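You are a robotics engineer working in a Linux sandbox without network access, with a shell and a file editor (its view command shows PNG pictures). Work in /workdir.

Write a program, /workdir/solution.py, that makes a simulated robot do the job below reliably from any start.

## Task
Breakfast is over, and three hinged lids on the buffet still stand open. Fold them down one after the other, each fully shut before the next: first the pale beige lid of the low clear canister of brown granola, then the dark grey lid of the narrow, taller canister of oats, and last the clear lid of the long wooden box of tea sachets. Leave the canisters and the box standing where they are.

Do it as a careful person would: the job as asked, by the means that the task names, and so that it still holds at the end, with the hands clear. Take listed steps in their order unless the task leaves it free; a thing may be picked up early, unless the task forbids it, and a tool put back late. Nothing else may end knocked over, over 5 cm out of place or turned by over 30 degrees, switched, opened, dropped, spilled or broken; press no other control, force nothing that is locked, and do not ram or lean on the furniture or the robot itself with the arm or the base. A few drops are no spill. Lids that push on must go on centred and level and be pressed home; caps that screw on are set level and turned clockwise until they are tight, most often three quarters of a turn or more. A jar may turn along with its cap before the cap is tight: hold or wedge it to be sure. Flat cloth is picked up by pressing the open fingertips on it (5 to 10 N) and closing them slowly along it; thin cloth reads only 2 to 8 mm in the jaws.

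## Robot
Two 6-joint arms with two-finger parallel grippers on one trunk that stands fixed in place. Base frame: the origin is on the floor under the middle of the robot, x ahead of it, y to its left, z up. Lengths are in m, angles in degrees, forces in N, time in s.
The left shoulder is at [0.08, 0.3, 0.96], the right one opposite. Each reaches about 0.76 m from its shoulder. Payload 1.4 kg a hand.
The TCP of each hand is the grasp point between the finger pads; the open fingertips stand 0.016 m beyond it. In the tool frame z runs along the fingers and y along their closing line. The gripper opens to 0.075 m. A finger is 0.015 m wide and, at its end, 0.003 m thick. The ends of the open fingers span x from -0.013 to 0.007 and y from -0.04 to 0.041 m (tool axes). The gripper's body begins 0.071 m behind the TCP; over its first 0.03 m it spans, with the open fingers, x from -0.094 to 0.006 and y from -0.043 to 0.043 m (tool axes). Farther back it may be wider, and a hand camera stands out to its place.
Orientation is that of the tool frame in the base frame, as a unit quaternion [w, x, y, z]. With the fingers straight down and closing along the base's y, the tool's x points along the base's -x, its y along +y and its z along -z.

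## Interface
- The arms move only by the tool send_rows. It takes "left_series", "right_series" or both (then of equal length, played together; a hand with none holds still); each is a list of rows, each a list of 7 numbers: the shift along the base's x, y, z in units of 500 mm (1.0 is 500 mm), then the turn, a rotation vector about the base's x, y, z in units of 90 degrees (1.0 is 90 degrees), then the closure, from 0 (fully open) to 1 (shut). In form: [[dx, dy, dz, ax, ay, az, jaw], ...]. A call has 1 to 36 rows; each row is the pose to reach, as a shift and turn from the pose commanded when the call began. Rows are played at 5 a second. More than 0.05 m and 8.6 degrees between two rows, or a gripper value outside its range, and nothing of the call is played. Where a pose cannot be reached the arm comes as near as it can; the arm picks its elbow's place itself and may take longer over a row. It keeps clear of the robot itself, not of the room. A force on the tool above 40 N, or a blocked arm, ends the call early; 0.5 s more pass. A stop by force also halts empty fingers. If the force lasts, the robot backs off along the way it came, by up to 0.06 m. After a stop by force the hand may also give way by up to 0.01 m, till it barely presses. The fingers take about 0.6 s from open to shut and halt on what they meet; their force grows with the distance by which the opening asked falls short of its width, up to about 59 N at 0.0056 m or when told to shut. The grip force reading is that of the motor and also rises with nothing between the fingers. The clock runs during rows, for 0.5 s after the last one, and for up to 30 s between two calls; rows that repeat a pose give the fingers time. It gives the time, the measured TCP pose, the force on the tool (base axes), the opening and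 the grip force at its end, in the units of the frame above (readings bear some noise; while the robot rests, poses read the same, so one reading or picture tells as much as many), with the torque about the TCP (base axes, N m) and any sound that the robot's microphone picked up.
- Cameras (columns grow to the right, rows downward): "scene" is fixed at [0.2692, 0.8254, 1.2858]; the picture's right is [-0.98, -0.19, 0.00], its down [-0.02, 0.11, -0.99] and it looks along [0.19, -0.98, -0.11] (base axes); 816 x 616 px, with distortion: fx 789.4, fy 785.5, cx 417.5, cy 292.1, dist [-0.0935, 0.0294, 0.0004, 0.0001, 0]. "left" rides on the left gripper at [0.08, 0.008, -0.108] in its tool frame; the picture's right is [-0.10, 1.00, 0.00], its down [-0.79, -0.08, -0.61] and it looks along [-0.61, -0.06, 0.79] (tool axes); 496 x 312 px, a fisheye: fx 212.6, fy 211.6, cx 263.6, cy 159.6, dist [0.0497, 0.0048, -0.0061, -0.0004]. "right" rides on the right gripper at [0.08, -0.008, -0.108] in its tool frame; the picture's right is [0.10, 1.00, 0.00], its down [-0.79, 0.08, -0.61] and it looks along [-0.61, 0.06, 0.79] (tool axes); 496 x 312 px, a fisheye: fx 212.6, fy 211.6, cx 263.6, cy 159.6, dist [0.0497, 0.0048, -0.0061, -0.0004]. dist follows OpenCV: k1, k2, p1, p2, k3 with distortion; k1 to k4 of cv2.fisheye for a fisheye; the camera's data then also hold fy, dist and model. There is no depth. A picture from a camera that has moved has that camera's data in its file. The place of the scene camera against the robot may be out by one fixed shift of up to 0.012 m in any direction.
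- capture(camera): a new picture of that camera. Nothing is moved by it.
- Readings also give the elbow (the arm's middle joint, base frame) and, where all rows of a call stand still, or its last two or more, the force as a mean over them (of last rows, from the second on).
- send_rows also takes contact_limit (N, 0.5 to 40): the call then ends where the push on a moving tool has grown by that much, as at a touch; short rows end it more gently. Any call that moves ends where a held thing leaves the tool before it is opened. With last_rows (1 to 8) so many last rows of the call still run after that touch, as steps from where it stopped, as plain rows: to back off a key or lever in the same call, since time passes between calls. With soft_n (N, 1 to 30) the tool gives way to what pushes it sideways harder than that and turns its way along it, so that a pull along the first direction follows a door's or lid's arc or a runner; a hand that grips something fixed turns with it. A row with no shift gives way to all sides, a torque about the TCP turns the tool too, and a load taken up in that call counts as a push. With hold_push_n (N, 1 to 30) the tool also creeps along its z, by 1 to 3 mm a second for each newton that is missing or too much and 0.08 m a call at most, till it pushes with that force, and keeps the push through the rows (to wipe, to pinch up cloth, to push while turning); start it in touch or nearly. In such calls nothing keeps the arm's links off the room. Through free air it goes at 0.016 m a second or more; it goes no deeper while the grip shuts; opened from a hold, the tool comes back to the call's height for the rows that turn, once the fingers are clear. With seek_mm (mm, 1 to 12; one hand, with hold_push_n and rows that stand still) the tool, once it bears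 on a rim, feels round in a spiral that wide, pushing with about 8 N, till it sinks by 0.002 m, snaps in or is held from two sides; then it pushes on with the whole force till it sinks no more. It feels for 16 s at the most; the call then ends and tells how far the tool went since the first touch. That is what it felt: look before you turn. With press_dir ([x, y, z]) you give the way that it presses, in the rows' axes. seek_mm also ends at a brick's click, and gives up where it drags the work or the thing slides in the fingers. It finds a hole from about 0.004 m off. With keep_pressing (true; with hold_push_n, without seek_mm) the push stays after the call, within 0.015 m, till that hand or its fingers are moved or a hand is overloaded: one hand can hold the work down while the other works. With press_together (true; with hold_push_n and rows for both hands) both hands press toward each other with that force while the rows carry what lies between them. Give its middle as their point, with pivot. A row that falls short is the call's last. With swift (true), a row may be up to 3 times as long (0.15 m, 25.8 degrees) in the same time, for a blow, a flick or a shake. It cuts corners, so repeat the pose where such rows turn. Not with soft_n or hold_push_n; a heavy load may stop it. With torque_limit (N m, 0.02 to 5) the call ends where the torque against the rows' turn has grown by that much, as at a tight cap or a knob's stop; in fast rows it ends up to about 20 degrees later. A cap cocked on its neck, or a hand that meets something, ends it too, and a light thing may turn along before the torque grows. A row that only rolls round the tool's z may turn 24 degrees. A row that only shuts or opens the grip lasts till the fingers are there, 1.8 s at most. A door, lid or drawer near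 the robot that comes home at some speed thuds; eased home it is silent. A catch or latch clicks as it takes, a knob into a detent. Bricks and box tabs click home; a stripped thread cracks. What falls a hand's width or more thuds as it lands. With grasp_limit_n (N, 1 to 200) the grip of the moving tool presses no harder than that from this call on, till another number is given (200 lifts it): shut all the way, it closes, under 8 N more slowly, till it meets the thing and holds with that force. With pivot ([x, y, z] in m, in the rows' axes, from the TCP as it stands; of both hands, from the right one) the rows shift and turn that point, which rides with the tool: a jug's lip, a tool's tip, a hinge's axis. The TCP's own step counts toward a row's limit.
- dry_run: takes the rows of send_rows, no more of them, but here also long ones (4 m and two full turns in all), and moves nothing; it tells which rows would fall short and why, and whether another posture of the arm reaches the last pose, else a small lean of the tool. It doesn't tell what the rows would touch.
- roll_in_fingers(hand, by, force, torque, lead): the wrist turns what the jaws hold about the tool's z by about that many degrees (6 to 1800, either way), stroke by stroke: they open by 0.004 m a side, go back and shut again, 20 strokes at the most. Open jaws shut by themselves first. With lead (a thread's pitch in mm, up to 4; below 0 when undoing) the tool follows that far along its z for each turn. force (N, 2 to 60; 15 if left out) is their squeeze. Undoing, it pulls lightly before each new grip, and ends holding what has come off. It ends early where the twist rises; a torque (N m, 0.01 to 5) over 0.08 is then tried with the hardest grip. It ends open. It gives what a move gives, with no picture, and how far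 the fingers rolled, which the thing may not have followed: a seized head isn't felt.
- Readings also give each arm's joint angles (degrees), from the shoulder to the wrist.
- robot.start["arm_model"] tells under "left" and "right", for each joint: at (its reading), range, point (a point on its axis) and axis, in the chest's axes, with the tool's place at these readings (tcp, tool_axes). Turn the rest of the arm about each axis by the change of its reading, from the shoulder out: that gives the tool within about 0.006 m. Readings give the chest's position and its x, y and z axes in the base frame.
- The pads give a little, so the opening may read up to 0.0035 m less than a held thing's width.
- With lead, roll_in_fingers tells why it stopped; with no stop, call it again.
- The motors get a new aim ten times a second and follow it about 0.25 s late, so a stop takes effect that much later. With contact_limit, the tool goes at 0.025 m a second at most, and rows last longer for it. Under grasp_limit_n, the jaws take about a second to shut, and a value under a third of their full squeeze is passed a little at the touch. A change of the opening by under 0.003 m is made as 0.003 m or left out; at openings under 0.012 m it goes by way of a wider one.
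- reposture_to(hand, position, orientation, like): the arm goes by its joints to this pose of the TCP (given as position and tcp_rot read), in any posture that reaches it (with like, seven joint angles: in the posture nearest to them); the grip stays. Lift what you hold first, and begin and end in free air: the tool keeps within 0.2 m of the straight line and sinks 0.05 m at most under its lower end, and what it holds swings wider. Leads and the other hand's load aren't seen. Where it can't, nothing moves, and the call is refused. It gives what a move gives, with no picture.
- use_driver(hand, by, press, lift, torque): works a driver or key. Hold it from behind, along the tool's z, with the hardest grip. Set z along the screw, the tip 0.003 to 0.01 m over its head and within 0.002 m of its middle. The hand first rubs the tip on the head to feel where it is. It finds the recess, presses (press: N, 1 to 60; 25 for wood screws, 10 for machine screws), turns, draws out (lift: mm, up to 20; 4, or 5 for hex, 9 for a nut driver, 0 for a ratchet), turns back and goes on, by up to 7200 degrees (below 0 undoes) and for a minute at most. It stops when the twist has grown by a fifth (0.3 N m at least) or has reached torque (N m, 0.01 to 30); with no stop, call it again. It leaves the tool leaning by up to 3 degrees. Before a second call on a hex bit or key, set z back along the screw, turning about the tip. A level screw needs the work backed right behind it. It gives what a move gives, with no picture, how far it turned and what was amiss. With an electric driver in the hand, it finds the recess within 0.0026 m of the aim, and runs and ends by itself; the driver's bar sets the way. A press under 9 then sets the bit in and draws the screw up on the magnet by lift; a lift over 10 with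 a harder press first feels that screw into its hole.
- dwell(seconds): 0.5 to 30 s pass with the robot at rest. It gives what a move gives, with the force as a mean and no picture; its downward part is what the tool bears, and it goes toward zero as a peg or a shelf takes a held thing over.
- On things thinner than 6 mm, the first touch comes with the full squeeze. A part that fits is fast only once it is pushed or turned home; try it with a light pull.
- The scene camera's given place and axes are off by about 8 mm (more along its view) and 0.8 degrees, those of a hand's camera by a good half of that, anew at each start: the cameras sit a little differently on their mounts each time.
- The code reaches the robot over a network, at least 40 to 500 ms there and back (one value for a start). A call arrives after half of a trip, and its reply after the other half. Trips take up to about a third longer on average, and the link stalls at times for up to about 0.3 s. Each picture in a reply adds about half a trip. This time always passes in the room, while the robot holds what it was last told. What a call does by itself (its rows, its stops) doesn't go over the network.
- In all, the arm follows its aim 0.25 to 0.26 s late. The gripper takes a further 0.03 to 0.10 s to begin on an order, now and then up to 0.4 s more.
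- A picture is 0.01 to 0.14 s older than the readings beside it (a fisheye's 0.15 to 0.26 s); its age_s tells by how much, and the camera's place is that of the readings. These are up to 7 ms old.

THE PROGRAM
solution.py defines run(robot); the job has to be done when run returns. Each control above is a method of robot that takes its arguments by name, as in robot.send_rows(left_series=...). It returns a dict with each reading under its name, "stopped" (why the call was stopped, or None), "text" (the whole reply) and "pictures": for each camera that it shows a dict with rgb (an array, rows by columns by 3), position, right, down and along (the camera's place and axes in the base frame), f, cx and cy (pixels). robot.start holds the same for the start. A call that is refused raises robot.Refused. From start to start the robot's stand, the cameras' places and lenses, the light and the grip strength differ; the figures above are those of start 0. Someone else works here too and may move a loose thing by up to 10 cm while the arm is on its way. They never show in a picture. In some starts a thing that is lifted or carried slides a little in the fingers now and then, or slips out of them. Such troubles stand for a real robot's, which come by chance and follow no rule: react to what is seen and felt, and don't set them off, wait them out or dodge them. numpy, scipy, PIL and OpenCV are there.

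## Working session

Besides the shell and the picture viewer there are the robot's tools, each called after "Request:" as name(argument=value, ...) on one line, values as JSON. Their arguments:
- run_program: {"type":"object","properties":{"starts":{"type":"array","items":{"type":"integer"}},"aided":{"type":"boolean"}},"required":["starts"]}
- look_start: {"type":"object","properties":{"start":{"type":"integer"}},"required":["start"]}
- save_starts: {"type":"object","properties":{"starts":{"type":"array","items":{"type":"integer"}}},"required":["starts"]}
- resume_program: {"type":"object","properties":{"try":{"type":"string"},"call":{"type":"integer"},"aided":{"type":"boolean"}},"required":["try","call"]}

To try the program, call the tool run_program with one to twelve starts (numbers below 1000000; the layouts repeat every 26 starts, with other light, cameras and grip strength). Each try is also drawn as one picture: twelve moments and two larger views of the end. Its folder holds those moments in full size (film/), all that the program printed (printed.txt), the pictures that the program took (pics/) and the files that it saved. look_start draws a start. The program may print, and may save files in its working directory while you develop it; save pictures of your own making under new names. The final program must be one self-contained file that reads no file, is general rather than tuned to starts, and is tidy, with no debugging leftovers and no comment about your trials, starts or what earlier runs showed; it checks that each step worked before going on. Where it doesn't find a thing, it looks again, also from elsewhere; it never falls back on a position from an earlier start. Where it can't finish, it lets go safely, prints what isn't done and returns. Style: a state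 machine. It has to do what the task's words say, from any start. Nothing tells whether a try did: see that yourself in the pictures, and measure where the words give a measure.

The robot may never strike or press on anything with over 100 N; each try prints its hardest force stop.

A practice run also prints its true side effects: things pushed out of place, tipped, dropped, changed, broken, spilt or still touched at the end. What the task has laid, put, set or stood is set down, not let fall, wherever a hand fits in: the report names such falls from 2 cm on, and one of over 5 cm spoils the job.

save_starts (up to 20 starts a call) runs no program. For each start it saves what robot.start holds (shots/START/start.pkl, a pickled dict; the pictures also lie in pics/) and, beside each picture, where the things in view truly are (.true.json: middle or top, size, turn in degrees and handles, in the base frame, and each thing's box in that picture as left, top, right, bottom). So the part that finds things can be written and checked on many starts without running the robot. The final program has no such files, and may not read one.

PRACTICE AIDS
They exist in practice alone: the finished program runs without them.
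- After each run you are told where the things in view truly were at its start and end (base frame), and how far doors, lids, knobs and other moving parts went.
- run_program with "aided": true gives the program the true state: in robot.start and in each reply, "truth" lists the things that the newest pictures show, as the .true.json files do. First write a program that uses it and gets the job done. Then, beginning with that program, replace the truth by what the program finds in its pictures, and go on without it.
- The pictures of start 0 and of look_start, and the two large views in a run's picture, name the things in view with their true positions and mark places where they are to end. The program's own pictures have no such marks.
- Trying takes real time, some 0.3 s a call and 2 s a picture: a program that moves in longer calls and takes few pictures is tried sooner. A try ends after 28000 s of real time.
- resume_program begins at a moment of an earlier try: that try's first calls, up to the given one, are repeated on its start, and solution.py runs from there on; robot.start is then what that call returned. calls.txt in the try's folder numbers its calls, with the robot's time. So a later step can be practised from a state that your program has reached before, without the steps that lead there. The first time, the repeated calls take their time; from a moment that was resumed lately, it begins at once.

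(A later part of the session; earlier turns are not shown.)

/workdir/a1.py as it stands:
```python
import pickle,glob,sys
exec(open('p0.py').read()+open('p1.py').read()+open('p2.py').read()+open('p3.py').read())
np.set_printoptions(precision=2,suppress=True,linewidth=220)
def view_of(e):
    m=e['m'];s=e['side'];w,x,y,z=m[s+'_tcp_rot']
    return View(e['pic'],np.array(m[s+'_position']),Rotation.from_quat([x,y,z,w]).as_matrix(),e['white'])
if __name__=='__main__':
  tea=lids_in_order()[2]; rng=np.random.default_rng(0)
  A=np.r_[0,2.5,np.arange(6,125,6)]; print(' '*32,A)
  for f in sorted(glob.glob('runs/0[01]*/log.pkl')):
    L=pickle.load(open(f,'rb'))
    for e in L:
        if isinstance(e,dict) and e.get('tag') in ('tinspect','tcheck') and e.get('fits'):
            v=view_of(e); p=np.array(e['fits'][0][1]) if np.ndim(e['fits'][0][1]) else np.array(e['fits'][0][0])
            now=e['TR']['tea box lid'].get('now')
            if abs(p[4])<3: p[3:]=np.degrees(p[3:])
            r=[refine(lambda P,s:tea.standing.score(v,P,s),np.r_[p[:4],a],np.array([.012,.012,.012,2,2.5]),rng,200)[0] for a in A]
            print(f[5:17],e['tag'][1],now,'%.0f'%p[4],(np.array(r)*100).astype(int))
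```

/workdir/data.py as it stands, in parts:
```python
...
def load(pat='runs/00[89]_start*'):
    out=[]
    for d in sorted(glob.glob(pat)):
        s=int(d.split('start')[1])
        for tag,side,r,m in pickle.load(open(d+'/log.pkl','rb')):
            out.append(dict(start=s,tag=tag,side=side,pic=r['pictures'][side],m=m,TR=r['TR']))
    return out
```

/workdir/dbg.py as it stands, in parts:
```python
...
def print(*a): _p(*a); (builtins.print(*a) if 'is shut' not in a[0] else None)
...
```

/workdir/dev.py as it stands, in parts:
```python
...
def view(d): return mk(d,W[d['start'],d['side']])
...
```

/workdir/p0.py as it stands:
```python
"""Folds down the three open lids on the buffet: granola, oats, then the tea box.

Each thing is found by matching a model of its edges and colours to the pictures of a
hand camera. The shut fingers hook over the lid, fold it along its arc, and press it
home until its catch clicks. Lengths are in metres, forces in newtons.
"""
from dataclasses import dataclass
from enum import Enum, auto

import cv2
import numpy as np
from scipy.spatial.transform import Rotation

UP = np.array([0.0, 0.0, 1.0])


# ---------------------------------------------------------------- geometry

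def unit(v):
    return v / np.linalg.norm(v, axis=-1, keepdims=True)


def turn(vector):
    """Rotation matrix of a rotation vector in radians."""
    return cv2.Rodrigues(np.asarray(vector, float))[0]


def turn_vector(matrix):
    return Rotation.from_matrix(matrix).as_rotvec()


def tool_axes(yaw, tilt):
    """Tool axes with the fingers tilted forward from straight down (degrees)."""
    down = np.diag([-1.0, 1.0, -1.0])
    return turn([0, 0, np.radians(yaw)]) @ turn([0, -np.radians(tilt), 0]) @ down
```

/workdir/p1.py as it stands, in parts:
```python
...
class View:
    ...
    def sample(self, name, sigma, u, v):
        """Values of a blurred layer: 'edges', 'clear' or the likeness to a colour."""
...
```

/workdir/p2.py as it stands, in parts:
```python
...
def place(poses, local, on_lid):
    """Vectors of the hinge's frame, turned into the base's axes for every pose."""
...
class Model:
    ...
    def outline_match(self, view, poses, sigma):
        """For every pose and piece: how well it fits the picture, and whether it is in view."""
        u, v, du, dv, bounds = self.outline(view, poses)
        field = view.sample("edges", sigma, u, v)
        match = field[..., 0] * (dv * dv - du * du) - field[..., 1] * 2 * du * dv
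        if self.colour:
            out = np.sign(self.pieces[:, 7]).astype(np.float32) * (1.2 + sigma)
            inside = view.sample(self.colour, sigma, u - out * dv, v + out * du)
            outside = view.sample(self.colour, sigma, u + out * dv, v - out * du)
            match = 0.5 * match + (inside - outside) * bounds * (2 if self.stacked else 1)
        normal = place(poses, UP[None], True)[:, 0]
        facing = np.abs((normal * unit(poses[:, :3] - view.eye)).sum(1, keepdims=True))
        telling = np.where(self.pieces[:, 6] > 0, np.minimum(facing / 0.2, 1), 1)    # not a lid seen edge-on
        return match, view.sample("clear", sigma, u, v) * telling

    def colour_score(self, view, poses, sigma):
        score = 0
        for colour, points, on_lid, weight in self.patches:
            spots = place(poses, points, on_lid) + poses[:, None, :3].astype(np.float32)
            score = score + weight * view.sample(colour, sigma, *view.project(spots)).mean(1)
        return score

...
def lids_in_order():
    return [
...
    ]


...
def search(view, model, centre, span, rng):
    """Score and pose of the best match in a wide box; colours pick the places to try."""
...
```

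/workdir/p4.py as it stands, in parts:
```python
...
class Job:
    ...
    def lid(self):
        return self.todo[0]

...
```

```bash
cd /workdir && for s in 7 11; do echo == $s; awk '/^grecover|^orecover/{p=1} /^gfold|^ofold|^tfind/{p=0} p' runs/017_start$s/out.txt | grep -v lean | sed 's/ F \[.*\] None \[\]//; s/err \[[^]]*\]//; s/ tip \[[^]]*\]//' | cut -c1-130 | grep -v ' cmd ' | head -48; done
```

```text
== 7
grecover
ginspect
     search 0.66 [ 0.588  0.081  0.967  0.39  38.   ] shift [-5. -1. -1.]
     search 0.72 [ 0.585  0.08   0.973 -0.273 21.   ] shift [-8. -2.  5.]
gapproach
     track 0.47 [ 0.587  0.076  0.967 -0.023 21.   ] shift [ 1. -4. -6.]
     track 0.47 [ 0.587  0.076  0.967  0.081 21.   ] shift [ 1. -4. -7.]
orecover
oinspect
     search 0.60 [ 0.646 -0.075  1.098 -1.602 83.144] shift [ 0. -7.  3.]
     search 0.59 [ 0.704 -0.053  1.061 -0.521 15.049] shift [ 58.  14. -34.]
ofind
     search 0.52 [ 0.709 -0.449  1.046 -2.989 38.   ] shift [  59. -449.  -56.]
     search 0.89 [ 0.599  0.434  1.06   8.713 -2.75 ] shift [-51. 434. -42.]
oinspect
ofind
     search 0.55 [ 0.638 -0.08   1.099 -2.369 94.395] shift [-12. -80.  -3.]
     search 0.85 [ 0.622  0.489  1.061  1.615 -3.   ] shift [-28. 489. -41.]
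oinspect
ofind
     search 0.45 [ 0.795 -0.01   1.057  5.286 38.   ] shift [145. -10. -45.]
     search 0.76 [ 0.729 -0.041  1.076  2.871 -0.964] shift [ 79. -41. -26.]
oinspect
     search 0.63 [ 0.645 -0.07   1.098 -0.603 72.279] shift [-85. -29.  22.]
     search 0.57 [ 0.669 -0.056  1.078  4.243  4.255] shift [-61. -15.   2.]
ofind
     search 0.61 [ 0.432 -0.334  1.158 12.172 81.492] shift [-218. -334.   56.]
     search 0.68 [ 0.455 -0.474  1.092 12.42   3.07 ] shift [-195. -474.  -10.]
oinspect
ofind
     search 0.56 [ 0.456 -0.32   1.165  9.593 83.678] shift [-194. -320.   63.]
     search 0.62 [  0.453  -0.482   1.099 -34.686  -1.747] shift [-197. -482.   -3.]
ofind
     search 0.49 [  0.934  -0.273   1.059  16.135 104.631] shift [ 284. -273.  -43.]
     search 0.74 [ 0.683 -0.068  1.078  0.529 -0.724] shift [ 33. -68. -24.]
oinspect
     search 0.48 [  0.552  -0.051   1.076 -14.824 107.046] shift [-131.   17.   -2.]
     search 0.80 [ 0.681 -0.081  1.071  0.538  1.975] shift [ -2. -14.  -7.]
orecover
oinspect
     search 0.40 [ 0.703 -0.112  1.053 -7.046 84.118] shift [ -7. -32. -43.]
     search 0.77 [ 0.64  -0.046  1.102  2.264 -1.151] shift [-69.  33.   6.]
oinspect
     search 0.41 [  0.496  -0.006   1.105 -12.227  81.756] shift [-144.   40.    3.]
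     search 0.81 [ 0.637 -0.047  1.103  2.663 -1.364] shift [-4. -1.  1.]
ocheck
     track 0.33 [ 0.632 -0.055  1.104 -4.102 86.071] shift [-5. -8.  1.]
     track 0.67 [ 0.645 -0.056  1.098  2.371 -1.201] shift [ 8. -8. -5.]
== 11
grecover
ginspect
     search 0.63 [ 0.54   0.128  0.966 -0.044 38.   ] shift [-5. -2. -1.]
     search 0.75 [ 0.536  0.126  0.973 -1.611 21.   ] shift [-8. -4.  7.]
gapproach
     track 0.37 [ 0.536  0.127  0.967 -0.113 21.   ] shift [ 0.  0. -6.]
     track 0.37 [ 0.536  0.126  0.967 -0.661 21.   ] shift [-0. -0. -6.]
ginspect
     search 0.63 [ 0.538  0.131  0.966  1.297 38.   ] shift [ 1.  5. -7.]
     search 0.74 [ 0.535  0.129  0.974 -0.223 21.   ] shift [-1.  3.  1.]
gapproach
     track 0.39 [ 0.536  0.126  0.969 -0.321 21.   ] shift [ 1. -3. -5.]
     track 0.39 [ 0.536  0.126  0.969 -0.338 21.   ] shift [ 1. -3. -5.]
ginspect
     search 0.59 [ 0.539  0.128  0.967  0.081 38.   ] shift [ 4. -1. -7.]
     search 0.68 [ 0.535  0.128  0.975 -1.428 21.   ] shift [-0. -2.  1.]
gfind
     search 0.48 [  0.94    0.096   0.905 -16.855  39.756] shift [290.  96. -71.]
     search 0.56 [  0.929   0.089   0.964 -23.966  -2.999] shift [279.  89. -12.]
gfind
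     search 0.45 [  0.577   0.091   0.938 -15.629  38.077] shift [-73.  91. -38.]
     search 0.63 [  0.75    0.49    1.004 -15.564  -3.   ] shift [100. 490.  28.]
gfind
     search 0.55 [ 0.522  0.125  0.97  -2.773 38.   ] shift [-128.  125.   -6.]
     search 0.66 [ 0.663  0.109  0.898 10.906 21.   ] shift [ 13. 109. -78.]
gfind
     search 0.50 [ 0.804  0.427  0.948 14.467 38.   ] shift [154. 427. -28.]
     search 0.75 [  0.755   0.322   1.013 -23.086  12.513] shift [105. 322.  37.]
ginspect
gfind
     search 0.47 [ 0.893  0.183  0.912 10.092 59.433] shift [243. 183. -64.]
     search 0.72 [ 0.789  0.473  1.007 12.038 -0.957] shift [139. 473.  31.]
ginspect
gfind
     search 0.57 [ 0.601  0.212  0.92  21.155 38.801] shift [-49. 212. -56.]
     search 0.82 [ 0.535  0.101  0.995 -6.726 21.   ] shift [-115.  101.   19.]
ginspect
     search 0.59 [ 0.537  0.121  0.98  -4.251 40.959] shift [  1.  20. -15.]
     search 0.87 [ 0.534  0.116  0.987 -4.685 21.   ] shift [-2. 15. -8.]
gapproach
     track 0.52 [ 0.532  0.124  0.991 -2.165 21.   ] shift [-2.  8.  4.]
     track 0.52 [ 0.532  0.124  0.991 -2.266 21.   ] shift [-2.  8.  4.]
grecover
ginspect
     search 0.43 [ 0.523  0.106  1.006 -2.474 38.   ] shift [ -5. -27.  20.]
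     search 0.83 [ 0.533  0.119  0.989 -3.528 -1.309] shift [  5. -15.   3.]
gcheck
     track 0.27 [ 0.525  0.127  0.994 -4.404 38.369] shift [-8.  8.  5.]
```

```bash
cd /workdir && python3 - <<'EOF'
s=open('p2.py').read()
old=s[s.index("        if self.colour:\n            out = np.sign"):s.index("    def colour_score")]
new='''        seen = view.sample("clear", sigma, u, v)
        if self.colour:
            out = np.sign(self.pieces[:, 7]).astype(np.float32) * (1.2 + sigma)
            inside = view.sample(self.colour, sigma, u - out * dv, v + out * du)
            outside = view.sample(self.colour, sigma, u + out * dv, v - out * du)
            return 0.5 * match + (inside - outside) * bounds * (2 if self.stacked else 1), seen
        # A thin frame that is seen edge-on fits any straight line, so it counts as unseen.
        normal = place(poses, UP[None], True)[:, 0]
        facing = np.abs((normal * unit(poses[:, :3] - view.eye)).sum(1, keepdims=True))
        return match, seen * np.where(self.pieces[:, 6] > 0, np.minimum(facing / 0.2, 1), 1)

'''
s=s.replace(old,new); open('p2.py','w').write(s)
EOF
cat > a6.py <<'EOF'
from a1 import *
lids={l.name[0]:l for l in lids_in_order()}; rng=np.random.default_rng(0)
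for f in sys.argv[1:]:
    L=pickle.load(open('runs/%s/log.pkl'%f,'rb')); known={}; cnt={}
    for e in L:
        k=e['tag'][0]; lid=lids[k]; T=e['TR'][lid.name+' lid']
        if e['tag'][1:]=='approach' and k not in known: known[k]=e['fits'][0][1]; continue
        if k not in known or e['tag'][1:] not in ('inspect','find'): continue
        key=(e['tag'],T['now'],e['side']); cnt[key]=cnt.get(key,0)+1
        if cnt[key]>2: continue
        v=view_of(e); out=[]
        for m,a,s in ((lid.standing,84,39),(lid.folded,21,24)):
            sc,p=search(v,m,np.r_[known[k][:4],a],np.array([.12,.12,.015,12,s]),rng)
            out.append('%.2f %s a%.0f'%(sc,((p[:3]-T['pivot'])*1e3).round().astype(int),p[4]))
        print(f,e['tag'],e['side'][0],T['now'],' | '.join(out),flush=True)
EOF
export OMP_NUM_THREADS=1; (timeout 560 python3 a6.py 017_start7 017_start12 > f1.txt & timeout 560 python3 a6.py 017_start11 > f2.txt; wait); cat f1.txt f2.txt
```

```text
017_start7 ginspect l 95.0 1.24 [ 5 -1 -7] a94 | 0.69 [122 -29  16] a-3
017_start7 ginspect l 28.1 0.54 [-39  -9 -14] a47 | 1.04 [ 4 -1 -6] a28
017_start7 oinspect r 70.0 0.80 [  3 -14  -5] a69 | 0.74 [ 64  16 -44] a22
017_start7 oinspect r 25.0 0.60 [  2 -15  -4] a82 | 0.69 [ -6 -18   3] a23
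017_start7 ofind r 25.0 0.45 [ 88  71 -39] a45 | 0.67 [ 33  14 -19] a-3
017_start7 ofind r 25.0 0.55 [ -7 -21  -2] a80 | 0.72 [50 29 17] a10
017_start7 oinspect r 25.0 0.63 [  2 -11  -4] a72 | 0.62 [ 6 -8 -6] a25
017_start7 ofind l 25.0 0.49 [ 168 -122  -39] a117 | 0.61 [ 84 -58 -33] a8
017_start7 ofind l 25.0 0.42 [ 54 -64 -32] a123 | 0.59 [ 57 -46 -27] a1
017_start7 oinspect l 25.0 0.49 [-88  25 -25] a71 | 0.80 [ 37 -21 -31] a2
017_start7 oinspect l -0.0 0.41 [ 55 -47 -45] a76 | 0.77 [-3 14  0] a-1
017_start7 oinspect l -0.0 0.41 [-133   53    7] a73 | 0.81 [-6 11  1] a-1
017_start7 tinspect l 65.0 0.95 [  6  -4 -12] a64 | 0.88 [  9  -4 -15] a-3
017_start7 tinspect l 33.1 0.84 [  5  -7 -11] a46 | 0.93 [  9  -7 -13] a36
017_start7 tinspect l -0.0 0.78 [ 12  -7 -16] a45 | 0.95 [  7  -3 -11] a0
017_start12 ginspect l 95.0 1.24 [ 3 14 -1] a96 | 0.75 [120   7  18] a-1
017_start12 ginspect l 25.2 0.73 [-59   7   7] a45 | 1.05 [ 11   9 -10] a34
017_start12 ginspect l 25.2 0.63 [ 27   9 -47] a45 | 0.95 [ 1 15  0] a25
017_start11 ginspect l 95.0 1.19 [ 5 -3 -7] a94 | 0.69 [ 13  -7 -22] a3
017_start11 ginspect l 26.9 0.58 [-43 -11 -16] a48 | 1.00 [ 4 -2 -5] a27
017_start11 ginspect l 26.9 0.58 [-46 -10 -14] a49 | 0.98 [ 3 -1 -5] a27
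017_start11 gfind l 26.9 0.35 [  12 -133    0] a50 | 0.45 [ 117 -159  -13] a-3
017_start11 gfind l 26.9 0.39 [ 37 -23 -31] a45 | 0.98 [ 60 -28 -44] a33
017_start11 gfind r 26.9 0.52 [ 54  36 -31] a80 | 0.83 [ 14 -17   8] a28
017_start11 gfind r 26.9 0.43 [24 11 -6] a63 | 0.84 [ 10 -13   9] a27
017_start11 ginspect r 26.9 0.58 [ 26  42 -47] a45 | 1.03 [  4 -11   7] a25
017_start11 ginspect r -0.0 0.33 [ -16 -123    4] a123 | 0.82 [  0 -11  12] a-1
017_start11 oinspect r 70.0 0.84 [ 9 -8  2] a71 | 0.60 [ 45  11 -22] a25
017_start11 oinspect r 26.5 0.65 [ 9 -9  3] a81 | 0.78 [  2 -14  11] a25
017_start11 ofind r 26.5 0.40 [ 7 -8  3] a85 | 0.71 [-136  159    9] a3
017_start11 ofind r 26.5 0.42 [  9 -10   3] a80 | 0.68 [168  70  10] a8
017_start11 oinspect r 26.5 0.67 [ 4 -4  6] a79 | 0.73 [ 0 -8 12] a24
017_start11 ofind l 26.5 0.41 [-141   52  -37] a47 | 0.57 [-67  19  -4] a11
017_start11 ofind l 26.5 0.43 [-20   3  -8] a45 | 0.59 [ 44 -44 -27] a2
017_start11 oinspect l 26.5 0.44 [  4  -2 -10] a66 | 0.77 [ 30 -19 -30] a0
017_start11 oinspect l -0.0 0.43 [-123   52   10] a72 | 0.82 [-2  3 -2] a-1
017_start11 tinspect l 65.0 0.94 [ 5 -5 -9] a64 | 0.88 [ 11  -5 -15] a-3
017_start11 tinspect l 22.3 0.79 [ 10  -3 -13] a107 | 0.91 [ 7 -3 -9] a21
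017_start11 tinspect l -0.0 0.79 [ 10 -11 -14] a113 | 0.93 [ 6 -7 -9] a0
```

```bash
cd /workdir && ls && wc -l p0.py p1.py p2.py p3.py p4.py && cat p0.py p1.py
```

```text
__pycache__
a1.py
a2.py
a3.py
a4.py
a5.py
a6.py
base.py
c1.py
c2.py
c3.py
data.py
dbg.py
deep.py
dev.py
e1.py
e2.py
e3.py
e4.py
e5.py
edge.py
f1.txt
f2.txt
fault1.py
fit1.py
fit2.py
fit3.py
fit4.py
gs.py
hv.py
kin.py
loc.py
loc2.py
m1.py
m2.py
m3.py
mont.py
over.py
p0.py
p1.py
p2.py
p2_old.py
p3.py
p3_old.py
p4.py
p4_old.py
p4x.py
par.pkl
par_g.pkl
par_o.pkl
par_t.pkl
pics
poses.pkl
probe.py
quiet.py
r1.py
runs
shots
sm.py
solution.py
start0
t1.py
t2.py
t3.py
t4.py
t5.py
t6.py
t7.py
tab.py
vis0.py
vis1.py
   37 p0.py
  115 p1.py
  222 p2.py
  153 p3.py
  319 p4.py
  846 total
"""Folds down the three open lids on the buffet: granola, oats, then the tea box.

Each thing is found by matching a model of its edges and colours to the pictures of a
hand camera. The shut fingers hook over the lid, fold it along its arc, and press it
home until its catch clicks. Lengths are in metres, forces in newtons.
"""
from dataclasses import dataclass
from enum import Enum, auto

import cv2
import numpy as np
from scipy.spatial.transform import Rotation

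UP = np.array([0.0, 0.0, 1.0])


# ---------------------------------------------------------------- geometry

def unit(v):
    return v / np.linalg.norm(v, axis=-1, keepdims=True)


def turn(vector):
    """Rotation matrix of a rotation vector in radians."""
    return cv2.Rodrigues(np.asarray(vector, float))[0]


def turn_vector(matrix):
    return Rotation.from_matrix(matrix).as_rotvec()


def tool_axes(yaw, tilt):
    """Tool axes with the fingers tilted forward from straight down (degrees)."""
    down = np.diag([-1.0, 1.0, -1.0])
    return turn([0, 0, np.radians(yaw)]) @ turn([0, -np.radians(tilt), 0]) @ down


# ---------------------------------------------------------------- pictures

# Mean and spread of log(R/G), log(B/G) and log brightness, all against white.
COLOURS = {
    "beige": ((0.14, -0.11, -0.20), (0.10, 0.06, 0.55)),
    "grey": ((0.09, -0.03, -1.15), (0.13, 0.12, 0.60)),
    "button": ((0.17, -0.11, -0.55), (0.07, 0.06, 0.60)),
    "green": ((-0.27, -0.23, -0.95), (0.18, 0.12, 0.50)),
    "magenta": ((0.50, 0.07, -0.80), (0.22, 0.14, 0.50)),
    "brown": ((0.27, -0.35, -0.95), (0.12, 0.14, 0.50)),
    "yellow": ((0.12, -1.05, -0.80), (0.10, 0.35, 0.50)),
    "blue": ((0.08, 0.06, -1.30), (0.14, 0.16, 0.50)),
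}


def blur(image, sigma):
    return cv2.GaussianBlur(image, (0, 0), sigma) if sigma else image


class View:
    """A picture of a hand camera, set level by the upright edges that it shows."""

    def __init__(self, picture, tcp, tool, white=None):
        self.rgb = picture["rgb"].astype(np.float32)
        self.eye = np.array(picture["position"], float)
        self.axes = np.array([picture[k] for k in ("right", "down", "along")], float)
        self.focal = float(picture["f"]), float(picture["fy"])
        self.centre = float(picture["cx"]), float(picture["cy"])
        self.dist = [float(k) for k in picture["dist"]]
        rays = self.pixel_rays()
        self.clear = self.clear_mask(rays, tcp, tool)
        self.edges = self.edge_field()
        self.lean = self.find_lean(rays)
        self.axes = self.axes @ self.lean.T
        log = np.log(blur(self.rgb, 1.0) + 8)
        self.white = self.find_white(log) if white is None else white
        log -= self.white
        self.tint = np.dstack([log[..., 0] - log[..., 1], log[..., 2] - log[..., 1], log.mean(2)])
        self.layers = {}

    def bend(self, angle):
        k1, k2, k3, k4 = self.dist
        a2 = angle * angle
        return angle * (1 + a2 * (k1 + a2 * (k2 + a2 * (k3 + a2 * k4))))

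    def pixel_rays(self):
        rows, cols = self.rgb.shape[:2]
        flat = (np.dstack(np.meshgrid(np.arange(cols), np.arange(rows))) - self.centre) / self.focal
        radius = np.maximum(np.linalg.norm(flat, axis=2), 1e-9)
        table = np.linspace(0, 1.6, 800)
        angle = np.interp(radius, self.bend(table), table)
        return np.dstack([flat * (np.sin(angle) / radius)[..., None], np.cos(angle)])

    def project(self, points):
        c = (points - self.eye.astype(np.float32)) @ self.axes.T.astype(np.float32)
        side = np.sqrt(c[..., 0] ** 2 + c[..., 1] ** 2) + 1e-9
        scale = self.bend(np.minimum(np.arctan2(side, c[..., 2]), 1.6)) / side
        return (c[..., 0] * scale * self.focal[0] + self.centre[0],
                c[..., 1] * scale * self.focal[1] + self.centre[1])

    def clear_mask(self, rays, tcp, tool):
        """Pixels that show neither the shut gripper nor the rim of the lens."""
        way = rays @ self.axes @ tool
        eye = (self.eye - tcp) @ tool
        hit = eye + way * ((0.007 - eye[0]) / np.minimum(way[..., :1], -1e-6))
        back = 0.030 - hit[..., 2]
        half = np.where(back < 0.084, np.minimum(0.005 + 0.48 * back, 0.032), 0.05)
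        own = (back > 0) & (np.abs(hit[..., 1]) < half)
        return (~own & (rays[..., 2] > np.cos(np.radians(62)))).astype(np.float32)

    def edge_field(self):
        """Edge strength and direction; the angle is doubled so that the sign drops out."""
        image = blur(np.sqrt(self.rgb + 4), 0.8)
        gx = cv2.Scharr(image, -1, 1, 0) / 32
        gy = cv2.Scharr(image, -1, 0, 1) / 32
        xx, yy, xy = (gx * gx).sum(2), (gy * gy).sum(2), (gx * gy).sum(2)
        size = np.sqrt(xx + yy)
        norm = (size + 1e-6) * (blur(size, 2.5) + size + 0.25) / 2
        return np.dstack([xx - yy, 2 * xy]) * (self.clear / norm)[..., None]

    def find_lean(self, rays):
        """The rotation by which the hand truly leans against its readings."""
        field = blur(self.edges, 1.5)
        weight = np.linalg.norm(field, axis=2)
        pick = weight > 0.4
        if pick.sum() < 500:
            return np.eye(3)
        half = 0.5 * np.arctan2(field[..., 1], field[..., 0])[pick][:, None]
        along = (np.gradient(rays, axis=0)[pick] * np.cos(half)
                 - np.gradient(rays, axis=1)[pick] * np.sin(half))
        planes = unit(np.cross(rays[pick], along))
        up = read = self.axes @ UP
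        for spread in (0.15, 0.1, 0.07, 0.05, 0.04, 0.03, 0.03, 0.03, 0.03):
            w = weight[pick] * np.exp(-0.5 * (planes @ up / spread) ** 2)
            up = np.linalg.eigh((planes * w[:, None]).T @ planes)[1][:, 0]
            up = up * np.sign(up @ read)
        return turn(np.cross(up @ self.axes, UP)) if up @ read > 0.97 else np.eye(3)

    def find_white(self, log):
        pixels = log[(self.clear > 0) & (self.rgb.max(2) < 250)]
        palest = pixels.min(1)
        return np.median(pixels[palest > np.percentile(palest, 85)], axis=0)

    def sample(self, name, sigma, u, v):
        """Values of a blurred layer: 'edges', 'clear' or the likeness to a colour."""
        if (name, sigma) not in self.layers:
            if name in COLOURS:
                mean, spread = np.float32(COLOURS[name])
                layer = np.exp(-0.5 * (((self.tint - mean) / spread) ** 2).sum(2)) * self.clear
            else:
                layer = getattr(self, name)
            self.layers[name, sigma] = blur(layer.astype(np.float32), sigma)
        return cv2.remap(self.layers[name, sigma], u, v, cv2.INTER_LINEAR)
```

```bash
cd /workdir && cat p2.py p3.py
```

```text
# ---------------------------------------------------------------- models of the things
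# A thing's pose is (x, y, z of the hinge's middle, yaw, lid angle), angles in degrees.
# In the hinge's frame y runs along the hinge and the shut lid reaches out along -x.

def rounded(near, far, half, corner, z):
    """Closed path of a rectangle with round corners."""
    centres = [(-near - corner, half - corner), (corner - far, half - corner),
               (corner - far, corner - half), (-near - corner, corner - half)]
    loop = [(x + corner * np.cos(a), y + corner * np.sin(a), z)
            for k, (x, y) in enumerate(centres)
            for a in np.linspace(k, k + 1, 4) * np.pi / 2]
    return loop + loop[:1]


def tab(edge, z):
    """Path round the tab that stands out from the middle of a lid's front edge."""
    return [(-edge - out, y, z) for out, y in ((0.003, 0.0155), (0.016, 0.0155), (0.016, -0.0155), (0.003, -0.0155))]


def place(poses, local, on_lid):
    """Vectors of the hinge's frame, turned into the base's axes for every pose."""
    yaw, angle = np.radians(poses[:, 3:].T, dtype=np.float32)[..., None]
    x, y, z = local.astype(np.float32).T
    c = np.where(on_lid, np.cos(angle), np.float32(1))
    s = np.where(on_lid, np.sin(angle), np.float32(0))
    x, z = c * x + s * z, c * z - s * x
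    c, s = np.cos(yaw), np.sin(yaw)
    return np.stack([c * x - s * y, s * x + c * y, z], -1)


class Model:
    """What a thing looks like: short pieces of edges, and patches of known colour."""

    def __init__(self, colour=None, stacked=False):
        self.colour = colour      # of the parts inside the outline, if they have just one
        self.stacked = stacked    # the lid lies on the rim, and the two share one outline
        self.pieces = np.zeros((0, 8))
        self.patches = []

    def edge(self, path, on_lid, radius=0.0, step=0.008):
        """Adds a path; with a radius, the outline of a tube along it, on one side."""
        for a, b in zip(np.array(path[:-1]), np.array(path[1:])):
            n = max(1, round(np.linalg.norm(b - a) / step))
            rows = [[*(a + (b - a) * (k + 0.5) / n), *unit(b - a), on_lid, radius] for k in range(n)]
            self.pieces = np.vstack([self.pieces, rows])

    def bar(self, path, on_lid, radius, step=0.012):
        self.edge(path, on_lid, radius, step)
        self.edge(path, on_lid, -radius, step)

    def patch(self, colour, points, on_lid, weight):
        self.patches.append((colour, np.array(points), on_lid, weight))

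    def outline(self, view, poses):
        """Pixels of the edge pieces, their directions there, and which of them bound the thing."""
        on_lid, radius = self.pieces[:, 6] > 0, self.pieces[:, 7:].astype(np.float32)
        middle = place(poses, self.pieces[:, :3], on_lid) + poses[:, None, :3].astype(np.float32)
        along = place(poses, self.pieces[:, 3:6], on_lid)
        outward = unit(np.cross(along, middle - view.eye.astype(np.float32))) * radius
        middle += outward
        bounds = (outward[..., 2] > 0) == on_lid if self.stacked else True
        u, v = view.project(middle)
        u2, v2 = view.project(middle + 0.002 * along)
        size = np.sqrt((u2 - u) ** 2 + (v2 - v) ** 2) + 1e-6
        return u, v, (u2 - u) / size, (v2 - v) / size, bounds

    def outline_match(self, view, poses, sigma):
        """For every pose and piece: how well it fits the picture, and whether it is in view."""
        u, v, du, dv, bounds = self.outline(view, poses)
        field = view.sample("edges", sigma, u, v)
        match = field[..., 0] * (dv * dv - du * du) - field[..., 1] * 2 * du * dv
        seen = view.sample("clear", sigma, u, v)
        if self.colour:
            out = np.sign(self.pieces[:, 7]).astype(np.float32) * (1.2 + sigma)
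            inside = view.sample(self.colour, sigma, u - out * dv, v + out * du)
            outside = view.sample(self.colour, sigma, u + out * dv, v - out * du)
            return 0.5 * match + (inside - outside) * bounds * (2 if self.stacked else 1), seen
        # A thin frame that is seen edge-on fits any straight line, so it counts as unseen.
        normal = place(poses, UP[None], True)[:, 0]
        facing = np.abs((normal * unit(poses[:, :3] - view.eye)).sum(1, keepdims=True))
        return match, seen * np.where(self.pieces[:, 6] > 0, np.minimum(facing / 0.2, 1), 1)

    def colour_score(self, view, poses, sigma):
        score = 0
        for colour, points, on_lid, weight in self.patches:
            spots = place(poses, points, on_lid) + poses[:, None, :3].astype(np.float32)
            score = score + weight * view.sample(colour, sigma, *view.project(spots)).mean(1)
        return score

    def score(self, view, poses, sigma):
        match, seen = self.outline_match(view, poses, sigma)
        outline = (match * seen + 0.25 * (1 - seen)).mean(1)
        return outline + 0.4 * self.colour_score(view, poses, sigma + 0.5)

    def close_score(self, view, poses, sigma):
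        """Score for a picture so close that it shows only a part of the thing."""
        match, seen = self.outline_match(view, poses, sigma)
        return (match * seen).sum(1) / (seen.sum(1) + 5)


def canister(length, width, colour, is_open):
    """A clear canister with a rim and a thick lid, which has a tab and a flap on top."""
    model, side = Model(colour, stacked=not is_open), 1 if is_open else -1
    near, far, half = 0.003, 0.003 + length, width / 2
    middle, z = (near + far) / 2, 0.0 if is_open else 0.009
    model.edge(rounded(near + 0.0013, far - 0.0013, half - 0.0013, 0.018, 0.0045), True, side * 0.0045)
    model.edge(tab(far, 0.0055), True, side * 0.002, 0.005)
    rim = rounded(near, far, half, 0.018, -0.0035 if is_open else -0.006)
    face = rounded(near + 0.008, far - 0.008, half - 0.008, 0.02, z)
    face += [(-middle + x * length, y * width, z) for x in (-0.2, 0.2) for y in (-0.25, 0, 0.25)]
    model.patch(colour, face, True, 1.0)
    if is_open:
        model.bar(rim, False, 0.0035)
        model.patch(colour, rounded(near - 0.01, far + 0.012, half + 0.012, 0.04, z), True, -0.6)
        model.patch(colour, rim, False, 0.3)
        model.patch(colour, rounded(near + 0.025, far - 0.025, half - 0.025, 0.01, 0), False, -0.3)
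    else:
        flap = rounded(middle - 0.37 * length, middle + 0.37 * length, 0.355 * width, 0.021, 0.013)
        model.edge(flap, True, 0, 0.012)
        model.edge(rounded(middle - 0.006, middle + 0.006, 0.014, 0.004, 0.013), True)
        model.edge(rim[3:13], False, -0.0035)
        model.patch(colour, rounded(near - 0.02, far + 0.03, half + 0.02, 0.05, 0.015), True, -0.6)
        model.patch("button", [(-middle, y, 0.013) for y in (-0.008, 0, 0.008)], True, 0.25)
    return model


def tea_box(is_open):
    """A wooden frame with five bays of sachets; the lid is a thin frame with a tab."""
    model, half, far = Model(), 0.169, 0.089
    frame = [(-0.003, half), (-far, half), (-far, -half), (-0.003, -half), (-0.003, half)]
    model.bar([(x, y, 0.0015) for x, y in frame], True, 0.002, 0.016)
    model.edge(tab(far, 0.0015), True, 0.002 if is_open else -0.002, 0.005)
    for z in (-0.005, -0.071):
        model.bar([(-far, half, z), (-far, -half, z)], False, 0.0027, 0.02)
    for y in np.linspace(-half, half, 6) * 0.99:
        model.bar([(-0.012, y, -0.006), (-far, y, -0.006), (-far, y, -0.071)], False, 0.0013, 0.02)
    bays = np.linspace(half, -half, 11)[1::2]
    for colour, y in zip(("green", "magenta", "brown", "yellow", "blue"), bays):
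        label = [(0.005 - far, y + dy, z) for dy in (-0.018, 0, 0.018) for z in (-0.02, -0.035, -0.055)]
        model.patch(colour, label, False, 0.4 if colour in ("green", "magenta") else 0.15)
    return model


@dataclass(frozen=True)
class Lid:
    name: str
    hands: tuple       # in the order in which they look for it
    height: float      # of the hinge above the buffet
    length: float      # from the hinge to the front edge
    width: float
    top: float         # of its upper face above the hinge
    inset: float       # from the front edge to where it is first pressed
    sighted: float     # least score for a match from afar
    standing: Model
    folded: Model


def canister_lid(name, hands, height, length, width, colour, sighted):
    models = [canister(length, width, colour, is_open) for is_open in (True, False)]
    return Lid(name, hands, height, length + 0.005, width, 0.011, 0.022, sighted, *models)


def lids_in_order():
    return [
        canister_lid("granola canister", ("left", "right"), 0.076, 0.140, 0.105, "beige", 0.70),
        canister_lid("oats canister", ("right", "left"), 0.202, 0.120, 0.085, "grey", 0.64),
        Lid("tea box", ("left", "right"), 0.079, 0.091, 0.345, 0.004, 0.012, 0.58, tea_box(True), tea_box(False)),
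    ]


# ---------------------------------------------------------------- matching

def refine(score, centre, span, rng, count=1200):
    """Best pose in a box, by a swarm that works from blurred layers to sharp ones."""
    poses = centre + span * rng.uniform(-1, 1, (count, len(centre)))
    poses[0] = centre
    for sigma, keep, rounds in ((3, 150, 6), (1.6, 80, 12), (0.7, 40, 30)):
        values = score(poses, sigma)
        best = np.argsort(-values)[:keep]
        poses, values = poses[best], values[best]
        for _ in range(rounds):
            a, b = rng.integers(len(poses), size=(2, len(poses)))
            mix, pull = rng.uniform(0, 0.7, (2, len(poses), 1))
            trial = poses + mix * (poses[a] - poses[b]) + pull * (poses[values.argmax()] - poses)
            trial += rng.normal(size=poses.shape) * span * 0.015 * sigma
            trial = np.clip(trial, centre - span, centre + span)
            result = score(trial, sigma)
            better = result > values
            poses[better], values[better] = trial[better], result[better]
    return float(values.max()), poses[values.argmax()]


def best_of(results):
    return max(results, key=lambda result: result[0])


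def search(view, model, centre, span, rng):
    """Score and pose of the best match in a wide box; colours pick the places to try."""
    poses = centre + span * rng.uniform(-1, 1, (60000, 5))
    values = np.concatenate([model.colour_score(view, part, 3) for part in np.split(poses, 12)])
    poses = poses[np.argsort(-values)[:3000]]
    poses = poses[np.argsort(-model.score(view, poses, 3))]
    reach = np.array([0.05, 0.04, 0.03, 15, span[4]])
    results = []
    while len(poses) and len(results) < 10:
        start = np.r_[poses[0, :4], centre[4]]
        results.append(refine(lambda p, sigma: model.score(view, p, sigma), start, reach, rng))
        poses = poses[np.linalg.norm(poses[:, :3] - start[:3], axis=1) > 0.035]
    return best_of(results)


def track(view, model, centre, span, rng, close=False):
    """Score and pose of the best match near to where the thing was last seen."""
    score = model.close_score if close else model.score

    def held(poses, sigma):
        shift = np.linalg.norm(poses[:, :3] - centre[:3], axis=1)
        return score(view, poses, sigma) - 0.05 * np.minimum(shift / 0.03, 1.5) ** 2

    return best_of(refine(held, centre, span, rng) for _ in range(6))


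# ---------------------------------------------------------------- the arms

TIP = np.array([0.007, 0.0, 0.016])          # lower edge of the fingertips, in tool axes
CAMERA = np.array([0.08, 0.0, -0.108])       # in tool axes
STIFFNESS = np.array([80.0, 80.0, 80.0, 10.0, 10.0, 10.0])    # of the joints, N m / rad


class Setback(Exception):
    """A move was stopped or cannot be made."""


class Chain:
    """Kinematics of one arm; joint angles are in radians."""

    def __init__(self, start, side):
        model, chest = start["arm_model"][side], np.array(start["chest position"])
        axes = np.array(model["axis"])
        self.real = np.linalg.norm(axes, axis=1) > 0.5
        self.axes = unit(axes[self.real])
        self.points = np.array(model["point"])[self.real] + chest
        self.home = np.radians(model["at"])[self.real]
        self.low, self.high = np.radians(np.array(model["range"]) + [2, -2])[self.real].T
        self.low[2] = np.radians(24)    # keeps the elbow from stretching straight
        self.tcp = np.array(model["tcp"]) + chest
        self.tool = Rotation.from_matrix(np.array(model["tool_axes"]).T).as_matrix()

    def forward(self, joints):
        """TCP, tool axes, and a point on and the direction of every joint's axis."""
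        rotation, shift, points, axes = np.eye(3), np.zeros(3), [], []
        for point, axis, change in zip(self.points, self.axes, joints - self.home):
            points.append(rotation @ point + shift)
            axes.append(rotation @ axis)
            rotation = rotation @ turn(axis * change)
            shift = points[-1] - rotation @ point
        return rotation @ self.tcp + shift, rotation @ self.tool, np.array(points), np.array(axes)

    def inverse(self, tcp, tool):
        """Joint angles for a pose, or None where it is out of reach."""
        joints = self.home
        for _ in range(30):
            at, axes_at, points, axes = self.forward(joints)
            error = np.r_[tcp - at, 0.2 * cv2.Rodrigues(tool @ axes_at.T)[0].ravel()]
            if np.linalg.norm(error) < 3e-4:
                return joints
            jacobian = np.vstack([np.cross(axes, at - points).T, 0.2 * axes.T])
            step = np.linalg.solve(jacobian.T @ jacobian + 1e-5 * np.eye(6), jacobian.T @ error)
            joints = np.clip(joints + step * min(1, 0.5 / np.abs(step).max()), self.low, self.high)
        return None

    def pressing(self, joints, force):
        """Joint angles to ask for so that the resting fingertips push with this force."""
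        tcp, tool, points, axes = self.forward(joints)
        return joints + np.cross(axes, tcp + tool @ TIP - points) @ force / STIFFNESS

    def allows(self, joints):
        return bool(np.all((joints >= self.low) & (joints <= self.high)))


class Arm:
    """One arm with shut fingers. A pose of the hand is a pair (TCP, tool axes)."""

    def __init__(self, robot, side):
        self.robot, self.side = robot, side
        self.outward = 1 if side == "left" else -1
        self.chain = Chain(robot.start, side)
        self.reading = robot.start
        self.aim = self.pose()
        self.slack = np.zeros(3)    # from the fingertips as read to the fingertips as seen
        self.white = None
        self.clicked = False

    def pose(self):
        w, x, y, z = self.reading[self.side + "_tcp_rot"]
        return np.array(self.reading[self.side + "_position"]), Rotation.from_quat([x, y, z, w]).as_matrix()

    def joints(self):
        return np.radians(self.reading[self.side + "_joint angles"])[self.chain.real]

    def tip(self):
        tcp, tool = self.pose()
        return tcp + tool @ TIP + self.slack

    def heading(self, point):
        """Direction from the shoulder to a point, in degrees."""
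        x, y = (point - self.chain.points[0])[:2]
        return np.degrees(np.arctan2(y, x))

    def tip_pose(self, tip, tool):
        return tip - self.slack - tool @ TIP, tool

    def reaches(self, pose):
        return self.chain.inverse(*pose) is not None

    def first_in_reach(self, poses):
        for pose in poses:
            if self.reaches(pose):
                return pose
        raise Setback("it is out of reach")

    def station(self, x, y, z, yaw, tilt):
        """A pose given for the left hand, mirrored for the right one."""
        tcp = np.array([x, y * self.outward, z])
        return self.first_in_reach((tcp, tool_axes(yaw * self.outward, t)) for t in np.arange(tilt, 90, 2))

    def listen(self, reply):
        self.clicked |= any("heard" in line and "click" in line for line in reply["text"].splitlines())

    def move(self, poses, step=0.03):
        """Goes through the poses in straight lines and comes to rest at the last."""
        path = [self.aim]
        for tcp, tool in poses:
            tcp0, tool0 = path[-1]
            twist = turn_vector(tool @ tool0.T)
            count = int(max(np.linalg.norm(tcp - tcp0) / step, np.linalg.norm(twist) / np.radians(6))) + 1
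            shares = np.arange(1, count + 1) / count
            path += [(tcp0 + (tcp - tcp0) * share, turn(twist * share) @ tool0) for share in shares]
        path = path[1:] + [path[-1]] * 2
        for first in range(0, len(path), 36):
            self.send(path[first:first + 36])

    def send(self, path):
        tcp0, tool0 = self.aim
        rows = [np.r_[(tcp - tcp0) / 0.5, turn_vector(tool @ tool0.T) / (np.pi / 2), 1].tolist()
                for tcp, tool in path]
        try:
            self.reading = self.robot.send_rows(**{self.side + "_series": rows})
        except self.robot.Refused as refusal:
            raise Setback(f"a move was refused ({refusal})") from refusal
        self.listen(self.reading)
        self.aim = path[-1]
        if self.reading["stopped"] or "out of reach" in self.reading["text"]:
            self.aim = self.pose()
            raise Setback(f"a move ended early ({self.reading['stopped'] or 'out of reach'})")

    def lift_off(self):
        """Draws the fingers up and back; the second move makes up for an aim lost at a stop."""
        tcp, tool = self.pose()
        lifted = [(tcp + UP * up - tool[:, 2] * back, tool) for up, back in ((0.05, 0.03), (0.02, 0.04), (0, 0.04))]
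        clear = next(filter(self.reaches, lifted), (tcp, tool))
        self.move([clear])
        self.aim = self.pose()
        self.move([clear])

    def look(self):
        reply = self.robot.capture(camera=self.side)
        self.listen(reply)
        tcp, tool = self.pose()
        view = View(reply["pictures"][self.side], tcp, tool, self.white)
        self.white = view.white
        self.slack = (view.lean - np.eye(3)) @ (tcp + tool @ TIP - view.eye)
        return view
```

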